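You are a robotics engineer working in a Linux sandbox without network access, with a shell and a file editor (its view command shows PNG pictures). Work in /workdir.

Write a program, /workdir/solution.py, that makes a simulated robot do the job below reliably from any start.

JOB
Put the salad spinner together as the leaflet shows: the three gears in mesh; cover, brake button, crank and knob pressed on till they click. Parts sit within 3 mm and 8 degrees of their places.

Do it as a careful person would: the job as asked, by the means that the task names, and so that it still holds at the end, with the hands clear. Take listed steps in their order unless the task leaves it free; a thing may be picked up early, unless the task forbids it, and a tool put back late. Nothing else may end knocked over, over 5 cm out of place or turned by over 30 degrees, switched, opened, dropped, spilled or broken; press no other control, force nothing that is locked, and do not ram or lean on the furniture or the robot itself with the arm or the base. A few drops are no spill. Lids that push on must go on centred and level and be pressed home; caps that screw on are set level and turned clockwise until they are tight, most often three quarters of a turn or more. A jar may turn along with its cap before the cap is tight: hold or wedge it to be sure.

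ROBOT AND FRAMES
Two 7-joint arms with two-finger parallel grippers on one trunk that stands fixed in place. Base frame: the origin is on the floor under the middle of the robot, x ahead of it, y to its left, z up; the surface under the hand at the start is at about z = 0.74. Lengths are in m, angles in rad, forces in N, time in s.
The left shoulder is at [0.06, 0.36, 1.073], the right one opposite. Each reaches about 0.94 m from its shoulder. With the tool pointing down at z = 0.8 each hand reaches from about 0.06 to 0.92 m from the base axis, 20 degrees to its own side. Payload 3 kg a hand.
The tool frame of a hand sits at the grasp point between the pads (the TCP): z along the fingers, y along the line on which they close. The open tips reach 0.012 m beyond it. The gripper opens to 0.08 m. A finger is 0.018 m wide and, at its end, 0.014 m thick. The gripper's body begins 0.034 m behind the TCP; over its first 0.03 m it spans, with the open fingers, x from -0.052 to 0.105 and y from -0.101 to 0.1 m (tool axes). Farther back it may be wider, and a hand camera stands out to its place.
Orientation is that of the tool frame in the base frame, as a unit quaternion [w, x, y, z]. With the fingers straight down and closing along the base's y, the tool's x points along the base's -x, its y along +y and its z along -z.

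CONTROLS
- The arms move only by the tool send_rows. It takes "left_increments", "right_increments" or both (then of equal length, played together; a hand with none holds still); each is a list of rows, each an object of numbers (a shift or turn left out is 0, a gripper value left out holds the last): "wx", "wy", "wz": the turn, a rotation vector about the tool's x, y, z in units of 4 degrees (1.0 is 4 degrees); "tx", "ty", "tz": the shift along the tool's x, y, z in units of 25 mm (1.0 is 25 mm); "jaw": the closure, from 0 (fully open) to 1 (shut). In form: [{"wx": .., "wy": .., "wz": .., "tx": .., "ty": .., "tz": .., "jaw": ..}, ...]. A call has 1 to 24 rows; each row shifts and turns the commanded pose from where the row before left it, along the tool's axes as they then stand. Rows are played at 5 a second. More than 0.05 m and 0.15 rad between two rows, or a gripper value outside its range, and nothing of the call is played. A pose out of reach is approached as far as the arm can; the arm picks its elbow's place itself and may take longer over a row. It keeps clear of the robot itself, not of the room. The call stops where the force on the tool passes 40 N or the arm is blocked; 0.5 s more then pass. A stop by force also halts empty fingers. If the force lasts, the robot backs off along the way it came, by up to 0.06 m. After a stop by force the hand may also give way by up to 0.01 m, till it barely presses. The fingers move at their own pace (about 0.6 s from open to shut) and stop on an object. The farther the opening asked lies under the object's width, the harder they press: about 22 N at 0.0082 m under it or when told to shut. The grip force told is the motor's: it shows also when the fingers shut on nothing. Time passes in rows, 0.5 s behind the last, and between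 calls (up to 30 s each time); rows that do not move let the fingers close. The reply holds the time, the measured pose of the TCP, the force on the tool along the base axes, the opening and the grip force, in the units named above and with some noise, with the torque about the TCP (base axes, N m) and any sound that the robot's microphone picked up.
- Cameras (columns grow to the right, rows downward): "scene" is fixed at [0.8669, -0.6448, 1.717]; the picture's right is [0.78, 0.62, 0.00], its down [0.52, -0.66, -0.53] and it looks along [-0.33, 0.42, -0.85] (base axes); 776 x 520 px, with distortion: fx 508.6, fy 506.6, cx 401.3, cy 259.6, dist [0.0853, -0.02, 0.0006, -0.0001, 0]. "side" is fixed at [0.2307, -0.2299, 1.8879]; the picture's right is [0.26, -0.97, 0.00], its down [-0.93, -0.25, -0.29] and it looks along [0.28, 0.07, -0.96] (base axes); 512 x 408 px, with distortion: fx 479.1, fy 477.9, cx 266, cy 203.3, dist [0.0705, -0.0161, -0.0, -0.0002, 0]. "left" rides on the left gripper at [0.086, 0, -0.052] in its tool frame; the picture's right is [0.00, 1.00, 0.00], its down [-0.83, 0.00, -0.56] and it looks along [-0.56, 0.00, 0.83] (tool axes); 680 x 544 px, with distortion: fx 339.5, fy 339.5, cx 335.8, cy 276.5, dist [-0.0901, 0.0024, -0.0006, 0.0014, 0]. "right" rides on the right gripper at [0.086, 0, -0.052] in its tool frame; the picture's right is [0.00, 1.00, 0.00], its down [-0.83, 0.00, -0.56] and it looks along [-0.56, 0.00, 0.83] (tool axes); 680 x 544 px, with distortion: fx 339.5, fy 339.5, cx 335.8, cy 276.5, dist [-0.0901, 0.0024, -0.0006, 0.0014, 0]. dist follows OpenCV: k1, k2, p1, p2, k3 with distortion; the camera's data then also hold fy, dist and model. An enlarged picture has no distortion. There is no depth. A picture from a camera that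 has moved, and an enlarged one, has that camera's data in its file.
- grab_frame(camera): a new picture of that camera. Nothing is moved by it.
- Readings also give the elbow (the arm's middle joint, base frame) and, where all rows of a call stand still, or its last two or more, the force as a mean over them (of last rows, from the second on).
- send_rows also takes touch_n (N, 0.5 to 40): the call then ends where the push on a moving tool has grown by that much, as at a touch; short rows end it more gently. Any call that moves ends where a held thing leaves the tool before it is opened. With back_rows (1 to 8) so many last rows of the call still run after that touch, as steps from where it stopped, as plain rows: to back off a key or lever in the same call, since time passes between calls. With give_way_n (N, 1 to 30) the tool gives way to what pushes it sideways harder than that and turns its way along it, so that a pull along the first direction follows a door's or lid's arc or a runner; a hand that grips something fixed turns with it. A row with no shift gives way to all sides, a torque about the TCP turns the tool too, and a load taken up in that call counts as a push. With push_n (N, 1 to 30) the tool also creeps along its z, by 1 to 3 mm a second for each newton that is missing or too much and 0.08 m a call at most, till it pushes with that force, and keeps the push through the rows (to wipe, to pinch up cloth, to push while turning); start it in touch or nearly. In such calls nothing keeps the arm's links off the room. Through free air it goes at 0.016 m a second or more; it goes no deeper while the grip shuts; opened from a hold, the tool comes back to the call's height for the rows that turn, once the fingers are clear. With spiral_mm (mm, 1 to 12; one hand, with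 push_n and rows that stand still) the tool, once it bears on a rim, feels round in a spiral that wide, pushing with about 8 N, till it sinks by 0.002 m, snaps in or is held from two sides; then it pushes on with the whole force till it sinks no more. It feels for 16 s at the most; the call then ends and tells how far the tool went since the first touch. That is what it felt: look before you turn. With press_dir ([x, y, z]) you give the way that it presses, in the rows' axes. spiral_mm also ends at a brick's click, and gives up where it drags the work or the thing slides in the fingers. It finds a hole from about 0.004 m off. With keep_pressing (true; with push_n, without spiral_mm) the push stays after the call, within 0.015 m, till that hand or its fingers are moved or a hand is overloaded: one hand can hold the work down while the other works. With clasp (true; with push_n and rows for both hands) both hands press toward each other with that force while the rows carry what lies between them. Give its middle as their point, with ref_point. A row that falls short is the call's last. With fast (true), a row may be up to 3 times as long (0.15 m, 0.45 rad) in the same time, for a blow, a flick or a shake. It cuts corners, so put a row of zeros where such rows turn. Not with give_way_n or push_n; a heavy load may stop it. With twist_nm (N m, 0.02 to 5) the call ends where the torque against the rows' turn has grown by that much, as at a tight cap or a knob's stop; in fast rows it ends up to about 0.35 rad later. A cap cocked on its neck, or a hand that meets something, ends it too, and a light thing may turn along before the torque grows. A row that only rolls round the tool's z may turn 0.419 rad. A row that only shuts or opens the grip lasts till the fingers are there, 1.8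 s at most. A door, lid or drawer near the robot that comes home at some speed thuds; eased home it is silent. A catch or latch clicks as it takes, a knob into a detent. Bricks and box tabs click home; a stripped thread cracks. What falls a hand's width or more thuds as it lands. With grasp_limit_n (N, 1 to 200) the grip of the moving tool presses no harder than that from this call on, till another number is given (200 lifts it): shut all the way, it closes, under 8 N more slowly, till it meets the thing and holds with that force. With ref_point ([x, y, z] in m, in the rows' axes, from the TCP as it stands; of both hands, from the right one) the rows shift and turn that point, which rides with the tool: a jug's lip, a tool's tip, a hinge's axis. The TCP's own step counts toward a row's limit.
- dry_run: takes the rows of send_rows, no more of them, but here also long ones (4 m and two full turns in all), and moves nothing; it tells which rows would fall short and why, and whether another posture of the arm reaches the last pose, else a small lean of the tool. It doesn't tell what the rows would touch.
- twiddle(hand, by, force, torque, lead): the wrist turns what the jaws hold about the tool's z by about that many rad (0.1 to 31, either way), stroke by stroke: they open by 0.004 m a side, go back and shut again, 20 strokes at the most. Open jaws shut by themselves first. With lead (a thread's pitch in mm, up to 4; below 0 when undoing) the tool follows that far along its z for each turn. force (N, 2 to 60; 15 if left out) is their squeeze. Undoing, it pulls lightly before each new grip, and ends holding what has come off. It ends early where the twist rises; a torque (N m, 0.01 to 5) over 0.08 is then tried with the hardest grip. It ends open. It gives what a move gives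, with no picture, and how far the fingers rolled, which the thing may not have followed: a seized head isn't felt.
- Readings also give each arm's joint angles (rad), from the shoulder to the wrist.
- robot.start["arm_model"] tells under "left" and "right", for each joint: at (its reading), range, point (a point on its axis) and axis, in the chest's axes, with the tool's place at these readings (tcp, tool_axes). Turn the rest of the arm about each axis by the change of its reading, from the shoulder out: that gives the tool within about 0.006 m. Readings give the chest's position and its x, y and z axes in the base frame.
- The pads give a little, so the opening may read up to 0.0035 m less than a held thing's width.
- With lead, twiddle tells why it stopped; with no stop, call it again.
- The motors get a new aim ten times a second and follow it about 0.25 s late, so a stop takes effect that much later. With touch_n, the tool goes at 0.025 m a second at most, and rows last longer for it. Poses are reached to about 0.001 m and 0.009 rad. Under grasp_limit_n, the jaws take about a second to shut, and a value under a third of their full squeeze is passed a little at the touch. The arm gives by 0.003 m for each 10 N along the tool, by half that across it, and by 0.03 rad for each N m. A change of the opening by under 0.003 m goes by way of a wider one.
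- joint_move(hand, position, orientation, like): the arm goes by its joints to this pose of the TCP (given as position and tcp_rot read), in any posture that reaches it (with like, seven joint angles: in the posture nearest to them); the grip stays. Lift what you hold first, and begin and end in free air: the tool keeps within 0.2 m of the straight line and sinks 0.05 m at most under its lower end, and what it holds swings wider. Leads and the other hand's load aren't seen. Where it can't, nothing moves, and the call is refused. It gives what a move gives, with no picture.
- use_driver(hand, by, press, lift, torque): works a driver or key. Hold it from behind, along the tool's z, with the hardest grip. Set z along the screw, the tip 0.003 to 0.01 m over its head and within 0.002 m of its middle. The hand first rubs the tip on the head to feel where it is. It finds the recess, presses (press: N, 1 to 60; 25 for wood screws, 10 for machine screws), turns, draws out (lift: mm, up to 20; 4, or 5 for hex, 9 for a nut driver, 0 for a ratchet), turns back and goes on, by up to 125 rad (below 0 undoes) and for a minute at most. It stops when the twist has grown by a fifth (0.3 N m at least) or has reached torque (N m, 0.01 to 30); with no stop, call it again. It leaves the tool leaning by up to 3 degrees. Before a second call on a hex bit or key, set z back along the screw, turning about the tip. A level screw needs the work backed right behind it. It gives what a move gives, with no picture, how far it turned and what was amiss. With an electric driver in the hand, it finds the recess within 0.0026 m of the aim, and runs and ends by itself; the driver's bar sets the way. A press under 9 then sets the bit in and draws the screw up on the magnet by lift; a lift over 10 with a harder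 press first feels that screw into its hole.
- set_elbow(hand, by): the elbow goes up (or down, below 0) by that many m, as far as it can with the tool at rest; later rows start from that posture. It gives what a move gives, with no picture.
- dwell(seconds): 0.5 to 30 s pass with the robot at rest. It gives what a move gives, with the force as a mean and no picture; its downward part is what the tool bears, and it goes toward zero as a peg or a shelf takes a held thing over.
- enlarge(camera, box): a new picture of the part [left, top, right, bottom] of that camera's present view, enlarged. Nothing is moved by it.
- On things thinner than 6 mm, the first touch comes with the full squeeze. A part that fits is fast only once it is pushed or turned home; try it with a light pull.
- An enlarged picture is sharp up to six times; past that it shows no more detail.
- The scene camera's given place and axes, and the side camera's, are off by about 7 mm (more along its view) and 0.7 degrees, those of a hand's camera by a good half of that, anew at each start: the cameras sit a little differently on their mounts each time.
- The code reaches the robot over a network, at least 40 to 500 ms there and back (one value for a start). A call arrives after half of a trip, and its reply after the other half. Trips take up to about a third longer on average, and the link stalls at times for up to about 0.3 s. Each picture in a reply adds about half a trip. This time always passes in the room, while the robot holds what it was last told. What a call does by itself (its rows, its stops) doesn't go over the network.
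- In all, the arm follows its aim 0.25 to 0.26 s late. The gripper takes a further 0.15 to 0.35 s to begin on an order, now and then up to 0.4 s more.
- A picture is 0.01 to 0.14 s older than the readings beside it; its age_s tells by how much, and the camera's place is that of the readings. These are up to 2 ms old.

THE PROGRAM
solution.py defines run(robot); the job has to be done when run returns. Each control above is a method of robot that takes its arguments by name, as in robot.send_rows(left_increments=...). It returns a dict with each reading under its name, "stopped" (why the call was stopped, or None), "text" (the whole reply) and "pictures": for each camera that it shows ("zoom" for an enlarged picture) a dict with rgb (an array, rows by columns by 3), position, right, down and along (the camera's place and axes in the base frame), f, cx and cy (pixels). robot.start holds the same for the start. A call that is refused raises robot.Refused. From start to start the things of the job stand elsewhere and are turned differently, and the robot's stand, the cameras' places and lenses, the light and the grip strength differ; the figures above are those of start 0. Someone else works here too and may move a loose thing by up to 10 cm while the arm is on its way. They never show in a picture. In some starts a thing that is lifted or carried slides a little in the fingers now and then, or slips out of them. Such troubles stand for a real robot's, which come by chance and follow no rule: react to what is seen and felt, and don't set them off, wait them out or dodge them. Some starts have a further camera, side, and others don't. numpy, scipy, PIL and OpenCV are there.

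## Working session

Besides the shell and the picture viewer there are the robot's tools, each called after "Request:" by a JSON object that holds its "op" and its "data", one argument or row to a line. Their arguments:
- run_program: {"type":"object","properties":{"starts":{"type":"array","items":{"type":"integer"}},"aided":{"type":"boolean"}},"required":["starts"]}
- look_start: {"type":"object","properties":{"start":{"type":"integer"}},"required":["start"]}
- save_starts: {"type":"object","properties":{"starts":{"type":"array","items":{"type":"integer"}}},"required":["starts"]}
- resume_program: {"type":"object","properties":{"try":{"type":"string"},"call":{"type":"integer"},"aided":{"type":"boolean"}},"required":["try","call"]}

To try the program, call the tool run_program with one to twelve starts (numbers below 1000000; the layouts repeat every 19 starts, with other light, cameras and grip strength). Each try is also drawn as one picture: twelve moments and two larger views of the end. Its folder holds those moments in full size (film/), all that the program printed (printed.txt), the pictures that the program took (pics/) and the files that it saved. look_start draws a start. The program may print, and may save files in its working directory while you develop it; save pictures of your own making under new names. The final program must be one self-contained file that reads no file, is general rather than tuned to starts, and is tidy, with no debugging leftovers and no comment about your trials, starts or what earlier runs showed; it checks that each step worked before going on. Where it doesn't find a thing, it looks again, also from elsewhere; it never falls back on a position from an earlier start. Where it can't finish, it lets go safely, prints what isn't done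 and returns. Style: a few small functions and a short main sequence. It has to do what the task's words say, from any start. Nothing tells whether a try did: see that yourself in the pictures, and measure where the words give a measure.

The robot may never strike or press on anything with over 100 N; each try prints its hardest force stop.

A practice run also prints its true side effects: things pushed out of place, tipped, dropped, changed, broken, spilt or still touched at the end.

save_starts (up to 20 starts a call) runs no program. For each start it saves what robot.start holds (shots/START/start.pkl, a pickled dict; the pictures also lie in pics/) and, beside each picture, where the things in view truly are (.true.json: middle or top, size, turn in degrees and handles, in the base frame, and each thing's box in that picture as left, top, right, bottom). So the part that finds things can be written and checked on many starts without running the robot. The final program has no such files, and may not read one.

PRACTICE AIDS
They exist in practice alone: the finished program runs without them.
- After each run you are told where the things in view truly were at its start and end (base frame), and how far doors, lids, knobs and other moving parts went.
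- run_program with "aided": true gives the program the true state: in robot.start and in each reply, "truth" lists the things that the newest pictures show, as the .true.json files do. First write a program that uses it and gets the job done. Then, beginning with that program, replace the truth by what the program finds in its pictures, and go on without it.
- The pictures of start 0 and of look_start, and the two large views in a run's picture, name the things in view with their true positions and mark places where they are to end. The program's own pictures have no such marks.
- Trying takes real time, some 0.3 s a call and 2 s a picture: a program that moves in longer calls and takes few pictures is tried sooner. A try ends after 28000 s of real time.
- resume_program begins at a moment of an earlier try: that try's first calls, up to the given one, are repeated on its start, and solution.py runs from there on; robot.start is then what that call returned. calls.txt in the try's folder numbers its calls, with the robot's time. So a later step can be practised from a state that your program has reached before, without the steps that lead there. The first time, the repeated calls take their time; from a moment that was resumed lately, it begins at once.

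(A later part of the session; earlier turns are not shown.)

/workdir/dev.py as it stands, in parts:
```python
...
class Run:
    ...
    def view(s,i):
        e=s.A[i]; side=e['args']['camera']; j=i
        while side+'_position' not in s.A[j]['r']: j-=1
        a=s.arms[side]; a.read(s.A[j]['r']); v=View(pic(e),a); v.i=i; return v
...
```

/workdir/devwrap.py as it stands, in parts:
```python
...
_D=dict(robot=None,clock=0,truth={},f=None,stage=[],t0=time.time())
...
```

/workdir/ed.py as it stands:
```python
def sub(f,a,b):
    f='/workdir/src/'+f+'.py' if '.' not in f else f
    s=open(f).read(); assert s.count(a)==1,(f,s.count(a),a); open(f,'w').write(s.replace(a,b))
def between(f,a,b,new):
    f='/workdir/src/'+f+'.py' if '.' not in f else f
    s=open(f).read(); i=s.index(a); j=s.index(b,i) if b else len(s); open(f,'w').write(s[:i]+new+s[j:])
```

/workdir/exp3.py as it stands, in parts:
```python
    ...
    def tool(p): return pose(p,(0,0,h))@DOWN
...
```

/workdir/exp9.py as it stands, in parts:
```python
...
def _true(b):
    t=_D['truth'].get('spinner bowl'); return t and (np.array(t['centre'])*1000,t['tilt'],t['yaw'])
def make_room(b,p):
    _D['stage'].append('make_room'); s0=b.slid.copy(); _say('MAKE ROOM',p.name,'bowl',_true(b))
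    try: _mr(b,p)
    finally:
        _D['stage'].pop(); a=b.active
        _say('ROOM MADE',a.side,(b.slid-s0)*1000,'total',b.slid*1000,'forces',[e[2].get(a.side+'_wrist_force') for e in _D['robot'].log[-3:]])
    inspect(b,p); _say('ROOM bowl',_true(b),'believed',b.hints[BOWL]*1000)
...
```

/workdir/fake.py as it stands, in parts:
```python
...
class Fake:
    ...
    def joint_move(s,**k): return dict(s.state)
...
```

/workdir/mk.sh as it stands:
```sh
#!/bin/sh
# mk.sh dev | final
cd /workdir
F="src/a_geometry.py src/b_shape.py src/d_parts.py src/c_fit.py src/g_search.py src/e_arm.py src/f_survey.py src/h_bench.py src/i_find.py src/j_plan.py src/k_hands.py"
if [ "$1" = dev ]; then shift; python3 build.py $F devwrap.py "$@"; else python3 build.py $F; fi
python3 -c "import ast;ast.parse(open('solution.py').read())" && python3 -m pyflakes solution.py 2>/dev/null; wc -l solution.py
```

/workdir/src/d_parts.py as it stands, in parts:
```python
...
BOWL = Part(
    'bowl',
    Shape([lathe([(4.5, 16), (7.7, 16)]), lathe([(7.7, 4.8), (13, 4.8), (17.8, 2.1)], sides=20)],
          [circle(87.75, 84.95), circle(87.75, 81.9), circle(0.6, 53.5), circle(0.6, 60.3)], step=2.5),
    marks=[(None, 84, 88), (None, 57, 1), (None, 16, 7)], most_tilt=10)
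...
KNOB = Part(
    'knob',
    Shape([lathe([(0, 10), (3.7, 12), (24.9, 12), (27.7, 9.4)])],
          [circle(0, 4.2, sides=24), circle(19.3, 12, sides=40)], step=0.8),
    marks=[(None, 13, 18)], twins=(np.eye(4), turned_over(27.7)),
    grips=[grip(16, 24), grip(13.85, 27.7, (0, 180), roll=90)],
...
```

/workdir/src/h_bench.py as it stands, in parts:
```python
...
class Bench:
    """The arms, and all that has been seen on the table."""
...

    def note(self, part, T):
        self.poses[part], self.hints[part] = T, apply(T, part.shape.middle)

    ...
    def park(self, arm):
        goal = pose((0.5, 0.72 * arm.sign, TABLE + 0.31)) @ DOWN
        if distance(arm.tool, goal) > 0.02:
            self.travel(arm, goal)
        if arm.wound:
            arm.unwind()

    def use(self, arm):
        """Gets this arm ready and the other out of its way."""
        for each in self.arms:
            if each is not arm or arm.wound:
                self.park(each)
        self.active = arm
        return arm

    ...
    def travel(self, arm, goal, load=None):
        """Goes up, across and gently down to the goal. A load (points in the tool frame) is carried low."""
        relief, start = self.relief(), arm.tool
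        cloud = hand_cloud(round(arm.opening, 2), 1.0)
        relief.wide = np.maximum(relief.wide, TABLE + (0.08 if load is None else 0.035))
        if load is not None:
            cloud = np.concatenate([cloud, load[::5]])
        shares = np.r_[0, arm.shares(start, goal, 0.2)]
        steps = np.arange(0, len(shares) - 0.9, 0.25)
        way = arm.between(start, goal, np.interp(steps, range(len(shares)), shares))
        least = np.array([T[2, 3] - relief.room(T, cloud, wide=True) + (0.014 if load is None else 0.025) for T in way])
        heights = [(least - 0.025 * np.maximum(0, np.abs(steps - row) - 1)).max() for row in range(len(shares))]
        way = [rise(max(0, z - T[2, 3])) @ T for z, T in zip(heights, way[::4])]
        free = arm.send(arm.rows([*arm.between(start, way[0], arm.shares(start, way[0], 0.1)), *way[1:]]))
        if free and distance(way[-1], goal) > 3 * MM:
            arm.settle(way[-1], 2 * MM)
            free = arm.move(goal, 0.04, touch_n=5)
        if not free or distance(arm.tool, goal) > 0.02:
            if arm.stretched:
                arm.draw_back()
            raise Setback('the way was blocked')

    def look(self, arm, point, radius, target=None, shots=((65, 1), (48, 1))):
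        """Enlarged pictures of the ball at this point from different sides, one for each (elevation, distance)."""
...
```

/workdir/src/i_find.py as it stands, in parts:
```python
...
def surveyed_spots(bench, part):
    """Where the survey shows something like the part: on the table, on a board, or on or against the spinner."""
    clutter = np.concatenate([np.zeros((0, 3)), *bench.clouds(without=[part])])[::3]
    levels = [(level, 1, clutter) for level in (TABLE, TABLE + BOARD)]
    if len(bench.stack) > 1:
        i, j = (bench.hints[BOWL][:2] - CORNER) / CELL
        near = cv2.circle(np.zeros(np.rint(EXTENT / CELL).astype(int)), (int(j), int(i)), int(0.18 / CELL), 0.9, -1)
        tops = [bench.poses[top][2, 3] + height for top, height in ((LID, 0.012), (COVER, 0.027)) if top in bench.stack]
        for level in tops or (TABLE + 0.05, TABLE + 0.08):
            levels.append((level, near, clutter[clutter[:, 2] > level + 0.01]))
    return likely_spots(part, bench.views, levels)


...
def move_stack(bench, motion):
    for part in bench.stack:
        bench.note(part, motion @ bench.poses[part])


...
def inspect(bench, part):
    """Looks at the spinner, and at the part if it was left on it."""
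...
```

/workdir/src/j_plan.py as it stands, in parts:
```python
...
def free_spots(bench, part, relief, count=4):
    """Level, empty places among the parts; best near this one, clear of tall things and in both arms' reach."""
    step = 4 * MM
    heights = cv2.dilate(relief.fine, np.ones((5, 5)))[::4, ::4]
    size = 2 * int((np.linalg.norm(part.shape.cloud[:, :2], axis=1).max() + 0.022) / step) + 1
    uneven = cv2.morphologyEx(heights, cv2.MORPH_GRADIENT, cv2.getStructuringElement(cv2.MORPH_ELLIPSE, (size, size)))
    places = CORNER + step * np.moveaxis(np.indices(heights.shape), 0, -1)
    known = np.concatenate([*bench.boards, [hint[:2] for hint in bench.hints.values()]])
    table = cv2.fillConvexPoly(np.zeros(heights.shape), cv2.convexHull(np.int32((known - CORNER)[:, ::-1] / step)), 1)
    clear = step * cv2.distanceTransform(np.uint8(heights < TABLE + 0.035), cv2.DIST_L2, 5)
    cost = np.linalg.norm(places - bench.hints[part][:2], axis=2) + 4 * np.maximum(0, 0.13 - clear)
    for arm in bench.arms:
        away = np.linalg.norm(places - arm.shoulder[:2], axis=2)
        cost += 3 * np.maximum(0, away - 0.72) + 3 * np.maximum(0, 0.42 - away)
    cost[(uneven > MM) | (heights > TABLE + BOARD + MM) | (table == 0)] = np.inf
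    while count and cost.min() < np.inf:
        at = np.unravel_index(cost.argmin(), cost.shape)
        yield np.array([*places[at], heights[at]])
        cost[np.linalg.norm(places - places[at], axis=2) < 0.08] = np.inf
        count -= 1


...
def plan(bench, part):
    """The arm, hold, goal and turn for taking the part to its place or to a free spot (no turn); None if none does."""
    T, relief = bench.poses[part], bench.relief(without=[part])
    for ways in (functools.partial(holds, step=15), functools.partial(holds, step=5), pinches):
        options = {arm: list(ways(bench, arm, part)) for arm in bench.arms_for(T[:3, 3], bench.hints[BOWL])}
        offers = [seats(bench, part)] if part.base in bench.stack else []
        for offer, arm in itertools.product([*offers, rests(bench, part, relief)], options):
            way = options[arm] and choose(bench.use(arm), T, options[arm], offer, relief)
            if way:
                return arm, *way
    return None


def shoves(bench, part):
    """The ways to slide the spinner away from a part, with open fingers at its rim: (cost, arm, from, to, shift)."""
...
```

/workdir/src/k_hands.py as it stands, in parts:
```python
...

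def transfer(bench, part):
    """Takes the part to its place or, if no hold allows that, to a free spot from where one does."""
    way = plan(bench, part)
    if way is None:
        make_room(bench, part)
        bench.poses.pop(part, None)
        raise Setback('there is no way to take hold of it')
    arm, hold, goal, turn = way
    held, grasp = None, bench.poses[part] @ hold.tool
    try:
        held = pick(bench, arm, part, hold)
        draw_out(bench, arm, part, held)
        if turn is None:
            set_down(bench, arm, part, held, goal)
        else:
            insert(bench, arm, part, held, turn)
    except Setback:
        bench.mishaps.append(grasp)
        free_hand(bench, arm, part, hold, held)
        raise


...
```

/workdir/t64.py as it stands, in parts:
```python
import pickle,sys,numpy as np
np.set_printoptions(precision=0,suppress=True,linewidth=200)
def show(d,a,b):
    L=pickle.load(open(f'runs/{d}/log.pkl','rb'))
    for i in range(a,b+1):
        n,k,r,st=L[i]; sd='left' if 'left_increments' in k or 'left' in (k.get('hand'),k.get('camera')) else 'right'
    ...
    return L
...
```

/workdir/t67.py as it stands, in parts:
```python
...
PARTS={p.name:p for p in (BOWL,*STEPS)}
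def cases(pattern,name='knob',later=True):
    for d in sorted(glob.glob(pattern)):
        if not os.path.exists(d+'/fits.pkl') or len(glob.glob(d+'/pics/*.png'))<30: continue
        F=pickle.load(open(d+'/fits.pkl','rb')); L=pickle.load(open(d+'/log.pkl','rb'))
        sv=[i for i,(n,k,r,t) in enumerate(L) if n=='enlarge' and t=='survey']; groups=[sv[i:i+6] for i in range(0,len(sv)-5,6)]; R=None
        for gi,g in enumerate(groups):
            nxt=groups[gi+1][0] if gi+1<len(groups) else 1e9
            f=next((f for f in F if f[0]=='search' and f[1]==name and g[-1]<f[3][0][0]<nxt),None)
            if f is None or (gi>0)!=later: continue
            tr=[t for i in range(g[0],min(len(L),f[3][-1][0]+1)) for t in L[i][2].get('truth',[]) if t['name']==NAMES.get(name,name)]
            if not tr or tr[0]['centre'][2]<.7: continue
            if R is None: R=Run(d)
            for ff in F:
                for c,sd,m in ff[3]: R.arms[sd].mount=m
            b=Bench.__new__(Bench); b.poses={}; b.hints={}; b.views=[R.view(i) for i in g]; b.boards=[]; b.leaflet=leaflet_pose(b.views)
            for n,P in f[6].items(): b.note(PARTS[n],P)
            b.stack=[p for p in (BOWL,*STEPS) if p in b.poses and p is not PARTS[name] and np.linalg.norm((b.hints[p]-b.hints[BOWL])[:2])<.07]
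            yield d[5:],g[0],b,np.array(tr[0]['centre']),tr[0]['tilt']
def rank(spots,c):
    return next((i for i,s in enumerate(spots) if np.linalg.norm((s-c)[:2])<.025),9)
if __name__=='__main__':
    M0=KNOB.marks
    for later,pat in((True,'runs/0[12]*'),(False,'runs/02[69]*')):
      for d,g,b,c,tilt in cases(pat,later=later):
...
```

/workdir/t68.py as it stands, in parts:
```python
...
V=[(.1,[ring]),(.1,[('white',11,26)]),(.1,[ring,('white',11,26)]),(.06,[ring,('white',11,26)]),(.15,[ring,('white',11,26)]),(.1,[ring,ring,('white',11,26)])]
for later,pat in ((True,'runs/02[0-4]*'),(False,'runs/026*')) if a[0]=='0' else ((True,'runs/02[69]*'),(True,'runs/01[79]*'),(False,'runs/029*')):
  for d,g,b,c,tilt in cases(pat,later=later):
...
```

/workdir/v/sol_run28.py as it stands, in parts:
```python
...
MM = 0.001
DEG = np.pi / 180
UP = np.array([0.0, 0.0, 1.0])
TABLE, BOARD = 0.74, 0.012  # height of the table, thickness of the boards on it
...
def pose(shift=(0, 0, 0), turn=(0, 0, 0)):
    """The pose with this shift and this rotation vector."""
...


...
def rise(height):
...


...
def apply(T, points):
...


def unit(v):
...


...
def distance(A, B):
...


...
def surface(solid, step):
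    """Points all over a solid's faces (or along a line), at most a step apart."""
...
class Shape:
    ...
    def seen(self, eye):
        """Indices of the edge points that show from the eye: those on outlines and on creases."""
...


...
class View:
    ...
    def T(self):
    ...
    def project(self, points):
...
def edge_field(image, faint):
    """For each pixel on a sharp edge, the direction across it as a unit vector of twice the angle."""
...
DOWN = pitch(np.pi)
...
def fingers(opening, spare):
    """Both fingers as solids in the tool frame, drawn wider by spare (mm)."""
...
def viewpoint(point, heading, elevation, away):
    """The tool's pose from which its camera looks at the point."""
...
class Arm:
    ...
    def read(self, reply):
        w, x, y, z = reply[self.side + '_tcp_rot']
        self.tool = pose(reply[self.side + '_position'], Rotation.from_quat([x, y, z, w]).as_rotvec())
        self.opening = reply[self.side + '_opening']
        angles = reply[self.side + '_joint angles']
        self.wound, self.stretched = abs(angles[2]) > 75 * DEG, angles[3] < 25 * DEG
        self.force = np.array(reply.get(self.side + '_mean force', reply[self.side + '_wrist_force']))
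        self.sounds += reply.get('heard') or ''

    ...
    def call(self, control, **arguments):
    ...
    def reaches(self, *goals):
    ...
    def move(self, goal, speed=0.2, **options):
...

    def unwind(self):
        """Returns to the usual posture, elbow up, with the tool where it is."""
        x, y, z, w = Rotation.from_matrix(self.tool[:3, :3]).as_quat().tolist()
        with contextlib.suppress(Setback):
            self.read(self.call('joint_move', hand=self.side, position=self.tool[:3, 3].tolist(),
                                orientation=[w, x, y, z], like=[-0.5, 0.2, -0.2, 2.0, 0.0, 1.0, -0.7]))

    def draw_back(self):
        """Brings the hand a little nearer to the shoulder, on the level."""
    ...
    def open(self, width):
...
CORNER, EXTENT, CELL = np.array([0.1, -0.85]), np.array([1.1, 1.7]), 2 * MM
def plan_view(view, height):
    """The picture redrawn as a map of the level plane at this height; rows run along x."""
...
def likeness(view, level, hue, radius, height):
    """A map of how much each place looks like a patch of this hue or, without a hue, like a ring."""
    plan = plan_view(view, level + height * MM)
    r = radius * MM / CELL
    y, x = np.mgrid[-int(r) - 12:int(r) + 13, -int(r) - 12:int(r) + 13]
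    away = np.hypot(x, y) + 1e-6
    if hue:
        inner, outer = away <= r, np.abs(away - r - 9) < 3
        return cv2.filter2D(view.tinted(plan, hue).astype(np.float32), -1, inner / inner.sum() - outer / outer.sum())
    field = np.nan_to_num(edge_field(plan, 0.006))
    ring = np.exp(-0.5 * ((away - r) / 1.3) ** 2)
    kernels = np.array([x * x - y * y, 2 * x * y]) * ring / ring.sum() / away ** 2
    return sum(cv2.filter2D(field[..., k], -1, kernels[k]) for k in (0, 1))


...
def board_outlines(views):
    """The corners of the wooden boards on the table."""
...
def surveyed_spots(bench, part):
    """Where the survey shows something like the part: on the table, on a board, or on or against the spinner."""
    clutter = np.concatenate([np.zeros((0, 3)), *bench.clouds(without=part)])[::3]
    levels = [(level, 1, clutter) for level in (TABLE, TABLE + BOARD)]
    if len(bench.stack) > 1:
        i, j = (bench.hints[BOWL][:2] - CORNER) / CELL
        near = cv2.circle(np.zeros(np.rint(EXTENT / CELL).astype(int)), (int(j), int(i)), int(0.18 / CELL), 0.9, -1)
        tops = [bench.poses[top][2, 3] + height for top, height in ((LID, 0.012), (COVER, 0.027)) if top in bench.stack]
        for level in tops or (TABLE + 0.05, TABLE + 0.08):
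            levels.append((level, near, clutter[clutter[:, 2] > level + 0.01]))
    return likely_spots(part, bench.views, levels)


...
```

View /workdir/pics/x.png

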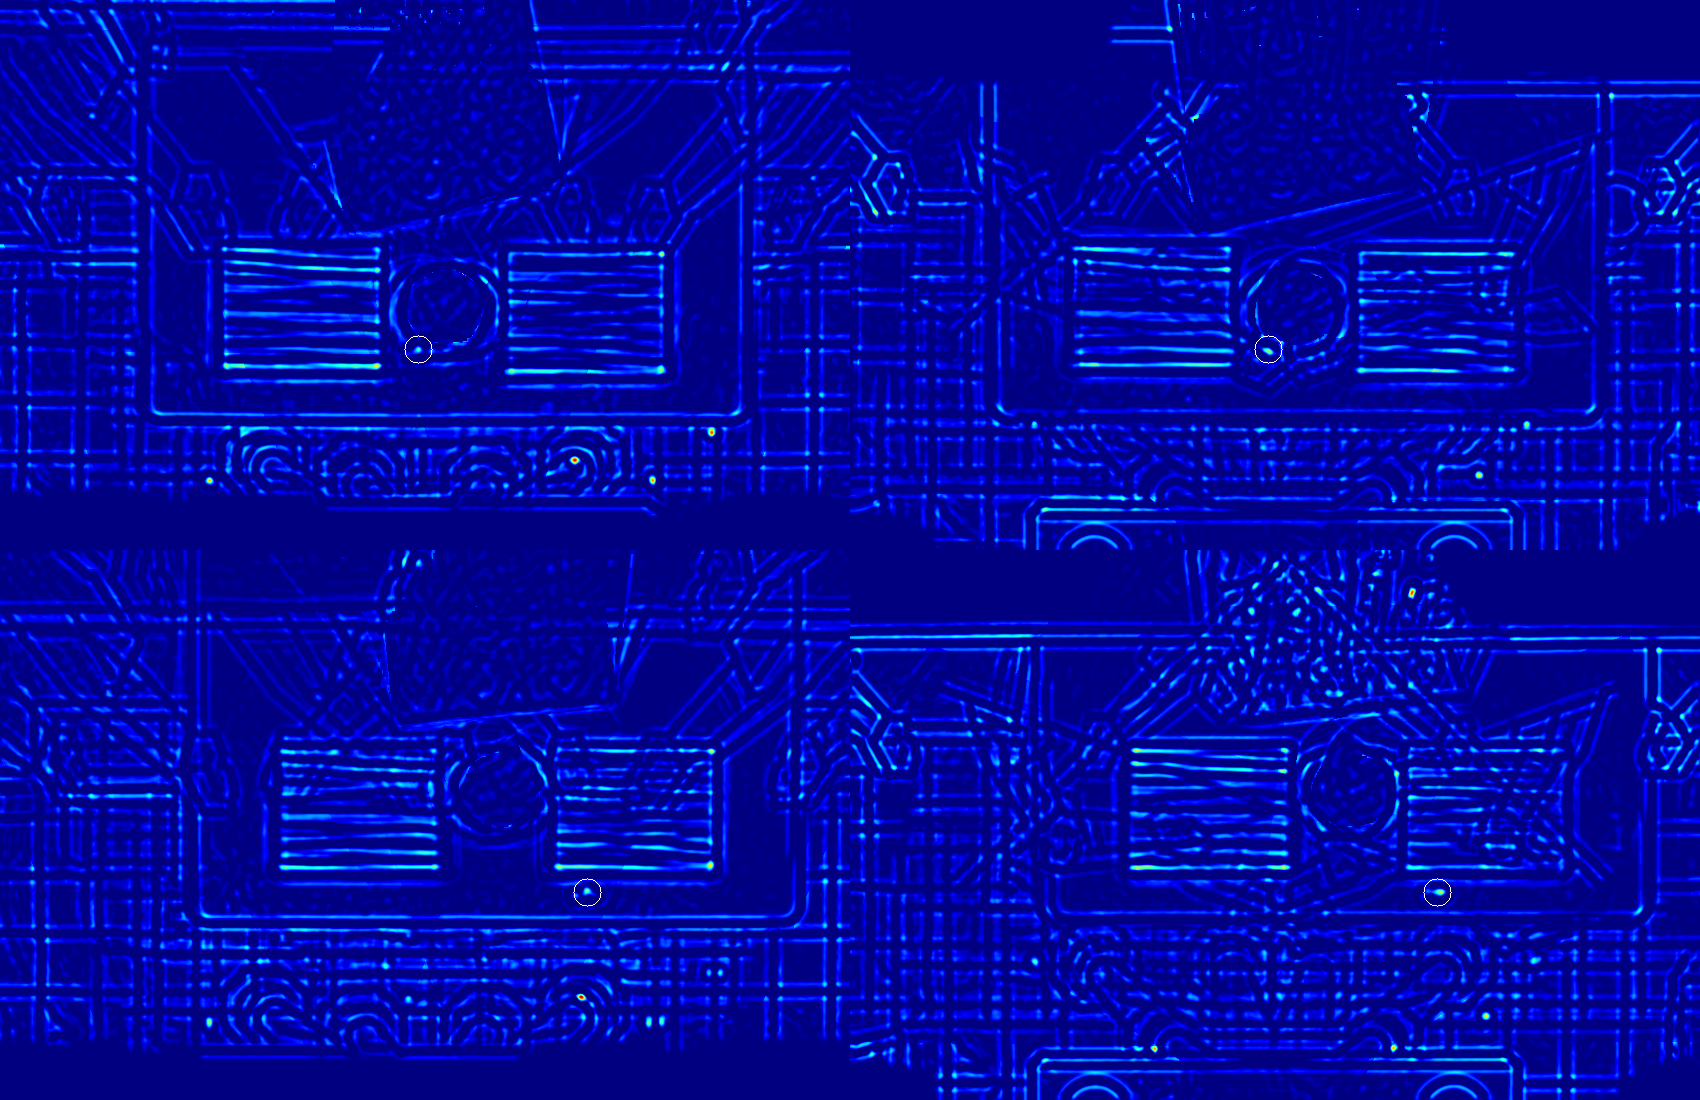

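```bash
cd /workdir && cat > t70.py <<'E'
import sys; a=sys.argv[1:]
exec(open('t67.py').read().split("if __name__=='__main__':\n    M0")[0])
_l=likeness; _c=clear_sight; O=[0,0]; C={}
FING=np.concatenate([surface(f,2*MM) for f in fingers(.08,1)])
def likeness(view,level,hue,radius,height):
    if hue: return _l(view,level,hue,radius,height)
    key=(id(view),level,radius,height)
    if key not in C:
        plan = plan_view(view, level + height * MM); r = radius * MM / CELL
        y, x = np.mgrid[-int(r) - 12:int(r) + 13, -int(r) - 12:int(r) + 13]; away = np.hypot(x, y) + 1e-6
        field = np.nan_to_num(edge_field(plan, 0.006)); ring = np.exp(-0.5 * ((away - r) / 1.3) ** 2)
        kernels = np.array([x * x - y * y, 2 * x * y]) * ring / ring.sum() / away ** 2
        C[key]=[cv2.filter2D(field[..., k], -1, kernels[k]) for k in (0, 1)]
    A,B=C[key]
    return A+B-O[0]*np.abs(A-B)
def clear_sight(view,height,clutter):
    key=(id(view),height,len(clutter))
    if key not in C:
        m=np.zeros(view.size[::-1],np.float32)
        for s in view.covers[0][0].solids: cv2.fillConvexPoly(m,cv2.convexHull(np.int32(view.project(apply(view.tool,s.reshape(-1,3))))),1)
        im=view.image; view.image=np.dstack([cv2.dilate(m,np.ones((9,9)))]*3); f=np.nan_to_num(plan_view(view,height)[...,0]); view.image=im
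        C[key]=_c(view,height,clutter),f
    s,f=C[key]
    return s*(1-.95*f) if O[1] else s
V=[(0,0),(0,1),(1,0),(1,1),(2,1)]
if __name__=='__main__':
 for later,pat in ((True,'runs/02[0-4]*'),(False,'runs/026*')) if a[0]=='0' else ((True,'runs/02[69]*'),(True,'runs/01[79]*'),(False,'runs/029*')):
  for d,g,b,c,tilt in cases(pat,later=later):
    out=[]; C.clear()
    for O[:] in V: out.append(rank(surveyed_spots(b,KNOB),c))
    print(d,g,'t',tilt,'d %.0f'%(1000*np.linalg.norm((c-b.hints[BOWL])[:2])),out,flush=True)
E
(timeout 570 python3 t70.py 0 > o1.txt & timeout 570 python3 t70.py 1 > o2.txt; wait); cat o1.txt o2.txt | grep -v "\[0, 0, 0, 0, 0\]"; cat o1.txt o2.txt | wc -l
```

```text
020_start134 666 t 90 d 304 [0, 0, 2, 2, 3]
020_start138 826 t 90 d 172 [1, 1, 3, 3, 9]
021_start218 436 t 0 d 281 [2, 3, 1, 1, 1]
021_start219 394 t 90 d 412 [0, 0, 1, 1, 9]
023_start229 81 t 90 d 300 [0, 0, 1, 1, 2]
023_start243 746 t 0 d 94 [0, 0, 1, 1, 1]
024_start229 773 t 90 d 93 [2, 2, 2, 2, 3]
024_start231 118 t 0 d 479 [1, 1, 1, 1, 1]
024_start231 442 t 0 d 484 [2, 3, 1, 3, 3]
024_start240 375 t 0 d 458 [1, 1, 1, 1, 1]
024_start245 702 t 0 d 97 [0, 0, 1, 1, 3]
026_start1018 3 t 0 d 453 [0, 0, 1, 1, 2]
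026_start1023 3 t 0 d 445 [1, 1, 1, 1, 0]
026_start248 3 t 90 d 300 [0, 0, 0, 0, 2]
026_start250 3 t 0 d 479 [1, 1, 1, 1, 1]
026_start256 3 t 0 d 238 [1, 1, 1, 1, 1]
026_start265 3 t 0 d 298 [0, 0, 1, 1, 1]
026_start1016 484 t 0 d 270 [9, 9, 2, 2, 1]
026_start1016 550 t 0 d 270 [0, 2, 1, 3, 3]
026_start247 444 t 0 d 282 [1, 1, 0, 1, 1]
026_start248 266 t 90 d 299 [0, 0, 1, 1, 5]
029_start266 665 t 0 d 196 [1, 1, 0, 0, 0]
029_start267 140 t 90 d 300 [0, 0, 0, 0, 2]
029_start271 127 t 0 d 203 [0, 0, 0, 0, 1]
029_start271 519 t 0 d 100 [2, 2, 1, 1, 0]
029_start273 522 t 0 d 101 [9, 9, 9, 5, 5]
029_start273 577 t 0 d 101 [9, 2, 4, 1, 1]
029_start276 444 t 90 d 418 [0, 0, 2, 2, 9]
019_start105 454 t 90 d 412 [0, 0, 3, 3, 9]
019_start124 342 t 90 d 410 [2, 2, 4, 4, 9]
029_start269 3 t 0 d 479 [1, 1, 1, 1, 1]
029_start274 3 t 0 d 350 [3, 0, 2, 0, 0]
029_start275 3 t 0 d 237 [0, 0, 0, 0, 1]
029_start276 3 t 90 d 411 [0, 0, 0, 0, 2]
029_start277 3 t 0 d 454 [1, 1, 2, 2, 2]
58
```

```bash
cd /workdir && cat > t71.py <<'E'
import sys; a=sys.argv[1:]
exec(open('t70.py').read().split("if __name__=='__main__':\n for later")[0])
_ls=likely_spots; W=[None,0]
def likely_spots(part,views,levels):
    return _ls(part,views,[(l,w*(1/(1+(W[0]/W[1])**2) if W[1] else 1),c) for l,w,c in levels])
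V=[(0,0,0),(0,0,.2),(0,1,.2),(.5,0,.2),(.5,1,.2),(1,1,.2),(.5,1,.15)]
for later,pat in ((True,'runs/02[0-4]*'),(False,'runs/026*')) if a[0]=='0' else ((True,'runs/02[69]*'),(True,'runs/01[79]*'),(False,'runs/029*')):
  for d,g,b,c,tilt in cases(pat,later=later):
    out=[]; C.clear(); B=np.concatenate(board_outlines(b.views))
    m=cv2.fillConvexPoly(np.ones(np.rint(EXTENT/CELL).astype(int),np.uint8),cv2.convexHull(np.int32((B-CORNER)[:,::-1]/CELL)),0); W[0]=CELL*cv2.distanceTransform(m,cv2.DIST_L2,5)
    for O[0],O[1],W[1] in V: out.append(rank(surveyed_spots(b,KNOB),c))
    print(d,g,'t',tilt,'d %.0f'%(1000*np.linalg.norm((c-b.hints[BOWL])[:2])),out,flush=True)
E
(timeout 570 python3 t71.py 0 > o1.txt & timeout 570 python3 t71.py 1 > o2.txt; wait); cat o1.txt o2.txt | grep -v "0, 0, 0, 0, 0, 0\]"; cat o1.txt o2.txt | wc -l
```

```text
020_start138 826 t 90 d 172 [1, 0, 0, 0, 0, 2, 0]
021_start218 436 t 0 d 281 [2, 1, 2, 0, 0, 0, 0]
024_start231 442 t 0 d 484 [2, 1, 2, 1, 2, 2, 2]
024_start240 375 t 0 d 458 [1, 1, 1, 1, 1, 1, 1]
026_start1016 484 t 0 d 270 [9, 3, 9, 0, 0, 0, 0]
029_start273 522 t 0 d 101 [9, 9, 9, 4, 3, 2, 1]
019_start105 454 t 90 d 412 [0, 0, 0, 0, 0, 1, 0]
019_start124 342 t 90 d 410 [2, 2, 2, 2, 2, 2, 2]
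58
```

```bash
cd /workdir && grep -h " chart " runs/02*/trace.txt | awk '{print $4}' | sort | uniq -c; python3 - <<'E'
from ed import *
sub('f_survey',"""    return sum(cv2.filter2D(field[..., k], -1, kernels[k]) for k in (0, 1))
""","""    square, slanted = (cv2.filter2D(field[..., k], -1, kernels[k]) for k in (0, 1))
    return square + slanted - np.abs(square - slanted) / 2  # unlike a line, a ring has edges of all directions
""")
sub('h_bench',"""    def note(self, part, T):""","""    def outlying(self, step):
        \"\"\"A map, in cells of this size, of how far each place lies outside the area where things have been seen.\"\"\"
        known = np.array([*itertools.chain(*self.boards), *(hint[:2] for hint in self.hints.values())])
        outside = np.ones(np.rint(EXTENT / step).astype(int), np.uint8)
        if len(known):
            cv2.fillConvexPoly(outside, cv2.convexHull(np.int32((known - CORNER)[:, ::-1] / step)), 0)
        return step * cv2.distanceTransform(outside, cv2.DIST_L2, 5)

    def note(self, part, T):""")
sub('i_find',"""    levels = [(level, 1, clutter) for level in (TABLE, TABLE + BOARD)]
""","""    likely = np.clip(1.1 - bench.outlying(CELL) / 0.25, 0.5, 1)
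    levels = [(level, likely, clutter) for level in (TABLE, TABLE + BOARD)]
""")
sub('j_plan',"""    known = np.concatenate([*bench.boards, [hint[:2] for hint in bench.hints.values()]])
    table = cv2.fillConvexPoly(np.zeros(heights.shape), cv2.convexHull(np.int32((known - CORNER)[:, ::-1] / step)), 1)
""","")
sub('j_plan',"(table == 0)]","(bench.outlying(step) > 0)]")
E
cat > t72.py <<'E'
import sys; a=sys.argv[1:]
exec(open('t67.py').read().split("if __name__=='__main__':\n    M0")[0])
new=surveyed_spots; G=dict(globals())
for f in('f_survey','i_find'): exec(open(f'v/src_run28/{f}.py').read().replace('without=part','without=[part]'),G)
old=G['surveyed_spots']
if a[0]=='0':
  for later,pat in ((True,'runs/02*'),(True,'runs/01[79]*'),(False,'runs/02[69]*')):
    for d,g,b,c,tilt in cases(pat,later=later):
      b.boards=board_outlines(b.views); print(d,g,'knob',[rank(f(b,KNOB),c) for f in(old,new)],flush=True)
else:
  for n in('lid','basket','disc'):
   for later,pat in ((True,'runs/02[0-9]*'),(False,'runs/026*')):
    for d,g,b,c,tilt in cases(pat,n,later=later):
      if BOWL not in b.poses or not later: b.stack=[BOWL]
      b.boards=board_outlines(b.views); print(d,g,n,[rank(f(b,PARTS[n]),c) for f in(old,new)],flush=True)
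      if not later and n=='lid':
        R=Run('runs/'+d); c=np.array(R.truth['spinner bowl']['centre']); b.poses.pop(BOWL,None); b.hints.pop(BOWL,None); print(d,g,'bowl',[rank(f(b,BOWL),c) for f in(old,new)],flush=True)
E
sed -i 's/b.stack=\[p for p in (BOWL,\*STEPS) if p in b.poses/b.stack=[p for p in (BOWL,*STEPS) if BOWL in b.poses and p in b.poses/' t67.py
(timeout 570 python3 t72.py 0 > o1.txt & timeout 570 python3 t72.py 1 > o2.txt; wait); cat o1.txt o2.txt | grep -v "\[0, 0\]"; cat o1.txt o2.txt | awk '{print $3}' | sort | uniq -c
```

```text
    183 2
      1 3
020_start138 826 knob [1, 0]
021_start218 436 knob [2, 0]
024_start229 773 knob [2, 0]
024_start231 118 knob [1, 0]
024_start231 442 knob [2, 1]
024_start240 375 knob [1, 1]
026_start1016 484 knob [9, 0]
026_start247 444 knob [1, 0]
029_start266 665 knob [1, 0]
029_start271 519 knob [2, 0]
029_start273 522 knob [9, 2]
029_start273 577 knob [9, 0]
019_start124 342 knob [2, 2]
026_start1023 3 knob [1, 0]
026_start250 3 knob [1, 0]
026_start256 3 knob [1, 0]
029_start269 3 knob [1, 0]
029_start274 3 knob [3, 0]
029_start277 3 knob [1, 0]
020_start133 204 lid [1, 0]
020_start138 330 lid [2, 1]
023_start228 368 lid [9, 9]
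023_start228 424 lid [9, 9]
023_start228 470 lid [9, 9]
023_start231 472 lid [9, 9]
023_start233 488 lid [9, 3]
023_start241 588 lid [9, 9]
023_start241 684 lid [9, 3]
023_start242 509 lid [2, 1]
023_start242 568 lid [9, 9]
     12 bowl
     58 knob
     35 lid
```

```bash
cd /workdir && python3 t64.py 029_start268 513 522 | cut -c1-250; grep -B6 -A3 HARDSTOP runs/029_start268/trace.txt | cut -c1-200; python3 t64.py 029_start270 342 349 | cut -c1-250; grep -B6 -A3 HARDSTOP runs/029_start270/trace.txt | cut -c1-200
```

```text
513 send_rows pick crank right {'right_increments': 5, 'touch_n': 4} [ 284. -193.  775.] q [-12.  24.  96.   3.] j [ 12.  10.  25. 167.  43.  14.  23.] F [0.6, -0.2, -0.5] op 0.0301 
514 send_rows pick crank right {'right_increments': 2} [ 283. -193.  773.] q [-13.  24.  96.   3.] j [ 13.  10.  25. 167.  41.  14.  24.] F [0.5, 0.3, -0.8] op 0.0301 
515 send_rows pick crank right {'right_increments': 2} [ 284. -193.  773.] q [-12.  24.  96.   3.] j [ 12.  10.  25. 167.  43.  14.  23.] F [-0.1, 0.5, -0.3] op 0.0301 
516 send_rows pick crank right {'right_increments': 2} [ 284. -193.  775.] q [-12.  24.  96.   3.] j [ 12.  10.  25. 167.  43.  14.  23.] F [0.3, 0.7, 0.2] op 0.0301 
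517 send_rows pick crank right {'right_increments': 2} [ 284. -192.  774.] q [-12.  24.  96.   3.] j [ 12.  10.  25. 167.  43.  13.  23.] F [-0.3, 0.5, -0.3] op 0.0301 
518 send_rows pick crank right {'right_increments': 8, 'touch_n': 3} [ 283. -194.  755.] q [-13.  24.  96.   3.] j [ 12.  15.  25. 166.  44.  10.  21.] F [0.2, 0.0, -0.1] op 0.0301 
519 send_rows pick crank right {'right_increments': 4, 'touch_n': 2} [ 284. -193.  754.] q [-13.  24.  96.   3.] j [ 12.  16.  25. 166.  44.  10.  21.] F [-0.7, 0.5, 0.0] op 0.0305 stopped in row 4 (right hand): the force on the tool passed its limit
520 send_rows pick crank right {'right_increments': 1} [ 284. -193.  754.] q [-13.  24.  96.   3.] j [ 12.  16.  25. 166.  44.  10.  21.] F [0.2, 0.7, 0.0] op 0.0209 
521 send_rows insert crank right {'right_increments': 24} [ 457. -157.  903.] q [  8.  71. -69.  10.] j [ 11.   3.  20. 142. -21.  43. -45.] F [0.0, 0.2, -0.4] op 0.0209 
522 send_rows insert crank right {'right_increments': 7} [ 515. -146.  922.] q [  5.  91. -40.  12.] j [  9.   5.  19. 138. -28.  36. -82.] F [-1.1, 0.4, -0.4] op 0.0209 
 1056 #506    fit lid 2 moved [ 0.1 -1.6  0.2] yaw 1.2 tilt 0.0 q 0.74 | err [ 0.4 -0.1 -0. ] true tilt 0 yaw -64
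 1056 #506    fit brake button 2 moved [-0.3 -0.7 -0.2] yaw 4.4 tilt 1.4 q 0.65 | err [ 0.6 -0.4 -0.2] true tilt 0 yaw 104
 1056 #506  in place brake button True [ 0.1  0.4 -0.2] rel yaw 63.3
 1056 #506  ===== crank
 1056 #507  choose right 184 tool tilt 15 lean 15 head -28 -> [ 516.4 -146.2  871.4] yaw 117.4 tilt 0.0 head 132 turn 90 [ 0.9  0.2 12.9] 0s 
 1069 #512    fit crank 1 moved [-0.1  0.2 -0.2] yaw -0.4 tilt 0.7 q 0.76 | err [0.3 0.2 0.4] true tilt 0 yaw -43
 1082 #519     HARDSTOP pick crank stopped in row 4 (right hand): the force on the tool passed its limit at 40 N (the readings are from after the stop); the commanded pose is now the measured one {'ri
 1082 #519     stopped in pick crank : stopped in row 4 (right hand): the force on the tool passed its limit at 40 N (the readings are from after the
 1083 #520  picked crank opening 20.9 off [ 0.2 -0.   0.9]
 1091 #523    in hand moved [ 0.  -0.1 -0. ] [0.4 0.7 0.6] q 0.71 | err [ 0.2 -0.2  1. ] true tilt 1 yaw 117
342 send_rows pick large gear left {'left_increments': 1} [524. 381. 781.] q [-25.  23.  94.   6.] j [ -2.  30.   3. 122. -17.  57. -13.] F [-0.4, 0.8, -0.1] op 0.0795 
343 send_rows pick large gear left {'left_increments': 2} [526. 381. 780.] q [-25.  23.  94.   6.] j [ -2.  30.   3. 122. -17.  57. -13.] F [-0.3, -0.8, 0.0] op 0.0795 
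344 send_rows pick large gear left {'left_increments': 2} [525. 380. 780.] q [-25.  23.  94.   6.] j [ -2.  30.   3. 122. -17.  57. -12.] F [-0.4, -0.1, 0.7] op 0.0795 
345 send_rows pick large gear left {'left_increments': 8, 'touch_n': 3} [516. 385. 765.] q [-25.  23.  94.   6.] j [ -2.  31.   3. 123. -18.  54. -12.] F [0.1, 0.1, -0.1] op 0.0795 
346 send_rows pick large gear left {'left_increments': 5, 'touch_n': 2} [516. 385. 762.] q [-25.  23.  94.   6.] j [ -2.  32.   3. 123. -18.  54. -12.] F [-0.2, 0.5, 0.4] op 0.0795 
347 send_rows pick large gear left {'left_increments': 1} [519. 383. 769.] q [-25.  23.  94.   6.] j [ -2.  31.   3. 123. -18.  55. -12.] F [1.8, -0.3, 3.5] op 0.012 stopped in row 1 (left hand): the force on the tool passed its limit at 40 N (the re
348 send_rows tuck left {'left_increments': 24} [527. 116. 828.] q [-12.  86.  44.  23.] j [ 17.  24.  17. 128. -58.  44. -45.] F [0.0, 0.4, -1.3] op 0.012 
349 send_rows tuck left {'left_increments': 12} [531. -56. 885.] q [ 2. 96. -8. 26.] j [ 17.  26.  24. 120. -72.  24. -89.] F [0.2, -0.6, 0.1] op 0.012 
  584 #323    press True
  596 #333    fit lid 2 moved [ 0.4  0.5 -0.1] yaw -0.0 tilt 0.0 q 0.69 | err [-0.7  0.3 -0.5] true tilt 0 yaw -90
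  596 #333    fit idler gear 2 moved [-0.2  0.5 -0.3] yaw 0.3 tilt 1.1 q 0.53 | err [-0.3 -0.1 -0.6] true tilt 0 yaw 122
  596 #333  in place idler gear True [ 0.1  0.2 -0.2] rel yaw 30.3
  602 #335  TUCK large gear left side 151 d 93
  609 #339    fit large gear 1 moved [-0.1 -0.3 -0.1] yaw -0.0 tilt 0.5 q 0.55 | err [ 0.3 -0.4 -0.3] true tilt 0 yaw -34
  620 #347     HARDSTOP pick large gear stopped in row 1 (left hand): the force on the tool passed its limit at 40 N (the readings are from after the stop); the commanded pose is now the measured one 
  620 #347     stopped in pick large gear : stopped in row 1 (left hand): the force on the tool passed its limit at 40 N (the readings are from after the 
  620 #347  picked large gear opening 12.0 off [-0.3 -0.   7.1]
  635 #351     stopped in tuck : stopped in row 10 (left hand): the force on the tool changed by as much as was asked; the commanded pose now l
```

```bash
cd /workdir && python3 - <<'E'
from ed import *
sub('e_arm',"""        self.wound, self.stretched = abs(angles[2]) > 75 * DEG, angles[3] < 25 * DEG
""","""        self.wound, self.stretched = abs(angles[2]) > 75 * DEG, angles[3] < 25 * DEG
        self.flipped = abs(angles[4]) > 90 * DEG and angles[5] < -25 * DEG  # the wrist is bent the wrong way round
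""")
sub('e_arm','''    def unwind(self):
        """Returns to the usual posture, elbow up, with the tool where it is."""
        x, y, z, w = Rotation.from_matrix(self.tool[:3, :3]).as_quat().tolist()
        with contextlib.suppress(Setback):
            self.read(self.call('joint_move', hand=self.side, position=self.tool[:3, 3].tolist(),
''','''    def unwind(self, goal):
        """Returns to the usual posture, elbow up, with the tool at this pose."""
        x, y, z, w = Rotation.from_matrix(goal[:3, :3]).as_quat().tolist()
        with contextlib.suppress(Setback):
            self.read(self.call('joint_move', hand=self.side, position=goal[:3, 3].tolist(),
''')
sub('h_bench',"            arm.unwind()\n","            arm.unwind(goal)\n")
sub('h_bench',"""                arm.draw_back()
""","""                arm.draw_back()
            if arm.flipped:
                arm.unwind(pose((*arm.tool[:2, 3], TABLE + 0.35)) @ DOWN)
""")
between('k_hands','def make_room(','def transfer(','''def shove(bench, arm, start, end, shift):
    """Slides the spinner along with open fingers at its rim, unless it comes up against something."""
    arm.open(0.08)
    bench.travel(arm, start)
    for _ in range(6):  # a jerk of the bowl may end the call early
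        if arm.move(end, 0.015, touch_n=10) or np.linalg.norm(arm.force) > 7:
            break
    moved = unit(shift) * max(0, np.linalg.norm(shift) - distance(arm.tool, end))
    move_stack(bench, pose(moved))
    bench.slid += moved
    arm.move(pose(-0.015 * unit(shift)) @ arm.tool, 0.03)


def make_room(bench, part):
    """Moves the spinner a little aside if the part lies boxed in next to it."""
    offset = bench.hints[part] - bench.poses[BOWL][:3, 3]
    if offset[2] < 0.05 and 0.06 < np.linalg.norm(offset[:2]) < 0.17:
        inspect(bench, part)
        for _, arm, start, end, shift in sorted(shoves(bench, part), key=first)[:8]:
            if bench.use(arm).reaches(rise(0.08) @ start, start, end):
                return shove(bench, arm, start, end, shift)


''')
E
cat > exp10.py <<'E'
# ---- experiment: the wrist is put into the flipped posture
def _run(robot):
    b=Bench(robot); _D['bench']=b
    for arm in b.arms:
        b.use(arm); s=arm.sign; q=np.array([.14,.39*s,.91,-.06*s]); q/=np.linalg.norm(q)
        for z,like in ((.96,[52,21,-37,121,-138,-30,118]),(.93,[52,21,-37,121,-138,-30,118])):
            try:
                r=robot.joint_move(hand=arm.side,position=[.489,.14*s,z],orientation=(Rotation.from_quat([*q[1:],q[0]])*Rotation.from_rotvec([0,0,0])).as_quat()[[3,0,1,2]].tolist(),like=np.radians(like).tolist())
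                arm.read(r); print(arm.side,'set',np.degrees(r[arm.side+'_joint angles']).round(),arm.tool[:3,3]*1000,arm.flipped)
            except robot.Refused as e: print('refused',e)
        for k in range(2):
            try: b.travel(arm,viewpoint((.38,.2*s,TABLE+.43),0,72*DEG,0)); print('ok')
            except Setback as e: print(e)
            r=robot.dwell(seconds=.5); print(np.degrees(r[arm.side+'_joint angles']).round(),arm.tool[:3,3]*1000,arm.flipped)
def _verdict(r): pass
E
./mk.sh dev exp10.py
```

```text
1729 solution.py
```

Request:
{"op": "run_program", "data": {
  "starts": [267],
  "aided": true
}}

```text
start 267: the program ran to its end; ended at 39 s after 15 calls; force stops 0; side effects: none; picture: runs/030_start267/film.png
truly, at the start (base frame, m): spinner bowl middle [0.589, 0.005, 0.784], turned -90.0 degrees; spinner basket middle [0.641, 0.426, 0.786], turned 77.0 degrees; drive disc middle [0.634, 0.191, 0.775], turned -90.0 degrees; spinner lid middle [0.626, -0.193, 0.768], turned -90.0 degrees; small gear middle [0.427, 0.372, 0.744], turned -28.0 degrees; idler gear middle [0.453, 0.454, 0.752], turned 22.0 degrees; large gear middle [0.437, 0.075, 0.76], turned 38.0 degrees; gear cover middle [0.714, -0.405, 0.769], turned -55.0 degrees; brake button middle [0.458, -0.309, 0.763], turned -102.0 degrees; spinner crank middle [0.404, -0.112, 0.753], turned -74.0 degrees; spinner knob middle [0.411, -0.237, 0.752], turned -99.0 degrees; prep board middle [0.584, 0.281, 0.746], turned -90.0 degrees; prep board middle [0.584, -0.271, 0.746], turned -90.0 degrees; spinner leaflet middle [0.889, 0.026, 0.873], turned -75.0 degrees
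truly, at the end (base frame, m): spinner bowl middle [0.589, 0.005, 0.784], turned -90.0 degrees; spinner basket middle [0.641, 0.426, 0.786], turned 77.0 degrees; drive disc middle [0.634, 0.191, 0.775], turned -90.0 degrees; spinner lid middle [0.626, -0.193, 0.768], turned -90.0 degrees; small gear middle [0.427, 0.372, 0.744], turned -28.0 degrees; idler gear middle [0.453, 0.454, 0.752], turned 22.0 degrees; large gear middle [0.437, 0.075, 0.76], turned 38.0 degrees; gear cover middle [0.714, -0.405, 0.769], turned -55.0 degrees; brake button middle [0.458, -0.309, 0.763], turned -102.0 degrees; spinner crank middle [0.404, -0.112, 0.753], turned -74.0 degrees; spinner knob middle [0.411, -0.237, 0.752], turned -99.0 degrees; prep board middle [0.584, -0.271, 0.746], turned -90.0 degrees
left set [109. -60. -84. 144. -76.  54.  28.] [488.8 139.8 959.7] False
left set [111. -59. -89. 144. -80.  50.  30.] [489.2 139.8 930. ] False
ok
[103. -49. -67. 126. -32.  92.  54.] [ 448.3  201.4 1097.1] False
ok
[104. -49. -67. 126. -32.  92.  54.] [ 448.   200.8 1095.4] False
right set [109. -60. -84. 144. -76.  54.  27.] [ 489.1 -140.   959.3] False
right set [111. -60. -89. 144. -80.  50.  29.] [ 489.4 -139.9  929.3] False
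ok
[104. -49. -67. 126. -31.  92.  54.] [ 447.4 -199.3 1096.9] False
ok
[104. -49. -67. 126. -31.  92.  54.] [ 448.3 -199.4 1095.6] False
```

```bash
cd /workdir && cat > exp10.py <<'E'
# ---- experiment: the wrist is put into the flipped posture
def _run(robot):
    b=Bench(robot); _D['bench']=b
    def Q(p,q,s,lean):
        q=np.array(q,float)*(1,s,1,s); T=pose(np.array(p)*(1,s,1)/1000+.11*UP,Rotation.from_quat([*q[1:],q[0]]).as_rotvec())
        z=T[:3,2]; ax=unit(np.cross(-UP,z)); return pose(T[:3,3],ax*lean*DEG)@pose(-T[:3,3])@T
    def st(arm,t):
        r=robot.dwell(seconds=.5); print(arm.side,t,np.degrees(r[arm.side+'_joint angles']).round(),arm.tool[:3,3]*1000,arm.flipped)
    for arm in b.arms:
        b.use(arm); s=arm.sign; arm.unwind(pose((.5,.3*s,1.05))@DOWN)
        for lean in (12,20):
            try:
                b.travel(arm,Q((431,75,784),(29,-34,89,11),s,lean))
                for p,q in(((498,100,833),(28,40,86,-13)),((514,106,833),(25,55,78,-18)),((523,80,778),(25,55,78,-18)),((513,108,819),(25,55,78,-18))):
                    arm.move(Q(p,q,s,lean),.15)
            except Setback as e: print(e)
            st(arm,'set')
            for k in range(2):
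                try: b.travel(arm,viewpoint((.38,.2*s,TABLE+.43),0,72*DEG,0)); t='ok'
                except Setback as e: t=str(e)
                st(arm,t)
def _verdict(r): pass
E
./mk.sh dev exp10.py
```

```text
1736 solution.py
```

Request:
{"op": "run_program", "data": {
  "starts": [267],
  "aided": true
}}

```text
start 267: the program ran to its end; ended at 104 s after 44 calls; force stops 0; side effects: none; picture: runs/031_start267/film.png
truly, at the start (base frame, m): spinner bowl middle [0.589, 0.005, 0.784], turned -90.0 degrees; spinner basket middle [0.641, 0.426, 0.786], turned 77.0 degrees; drive disc middle [0.634, 0.191, 0.775], turned -90.0 degrees; spinner lid middle [0.626, -0.193, 0.768], turned -90.0 degrees; small gear middle [0.427, 0.372, 0.744], turned -28.0 degrees; idler gear middle [0.453, 0.454, 0.752], turned 22.0 degrees; large gear middle [0.437, 0.075, 0.76], turned 38.0 degrees; gear cover middle [0.714, -0.405, 0.769], turned -55.0 degrees; brake button middle [0.458, -0.309, 0.763], turned -102.0 degrees; spinner crank middle [0.404, -0.112, 0.753], turned -74.0 degrees; spinner knob middle [0.411, -0.237, 0.752], turned -99.0 degrees; prep board middle [0.584, 0.281, 0.746], turned -90.0 degrees; prep board middle [0.584, -0.271, 0.746], turned -90.0 degrees; spinner leaflet middle [0.889, 0.026, 0.873], turned -75.0 degrees
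truly, at the end (base frame, m): spinner bowl middle [0.589, 0.005, 0.784], turned -90.0 degrees; spinner basket middle [0.641, 0.426, 0.786], turned 77.0 degrees; drive disc middle [0.634, 0.191, 0.775], turned -90.0 degrees; spinner lid middle [0.626, -0.193, 0.768], turned -90.0 degrees; small gear middle [0.427, 0.372, 0.744], turned -28.0 degrees; idler gear middle [0.453, 0.454, 0.752], turned 22.0 degrees; large gear middle [0.437, 0.075, 0.76], turned 38.0 degrees; gear cover middle [0.714, -0.405, 0.769], turned -55.0 degrees; brake button middle [0.458, -0.309, 0.763], turned -102.0 degrees; spinner crank middle [0.404, -0.112, 0.753], turned -74.0 degrees; spinner knob middle [0.411, -0.237, 0.752], turned -99.0 degrees; prep board middle [0.584, -0.271, 0.746], turned -90.0 degrees
left set [-85. -16. 121. 160.   2. -33.  18.] [478.1  90.  933.4] False
left ok [-45. -28.  57. 127.  25.  87.  -0.] [ 447.3  199.  1097.6] False
left ok [-46. -28.  58. 127.  25.  87.   0.] [ 449.2  200.  1095.4] False
left set [-60. -47. 105. 161.   1. -33.  57.] [465.   90.9 923.8] False
left ok [ -1. -15.  19. 128.  10.  82.  14.] [ 448.4  201.8 1094.5] False
left ok [ -1. -15.  19. 128.   9.  82.  14.] [ 447.6  199.4 1095.9] False
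right set [-107.  -11.  140.  159.   -0.  -33.    9.] [484.  -91.6 935.4] False
right the way was blocked [-89.   0. 133. 154.  54. -16. -36.] [ 477.2 -105.3  958.6] False
right ok [-54. -35.  62. 126.  30.  91.  -5.] [ 447.7 -201.1 1096.9] False
right set [-61. -46. 106. 160.   1. -33.  57.] [467.5 -88.8 924. ] False
right ok [ -4. -16.  22. 128.  10.  82.  14.] [ 445.2 -200.2 1096.2] False
right ok [ -4. -15.  22. 127.  10.  82.  14.] [ 448.9 -200.1 1096.3] False
```

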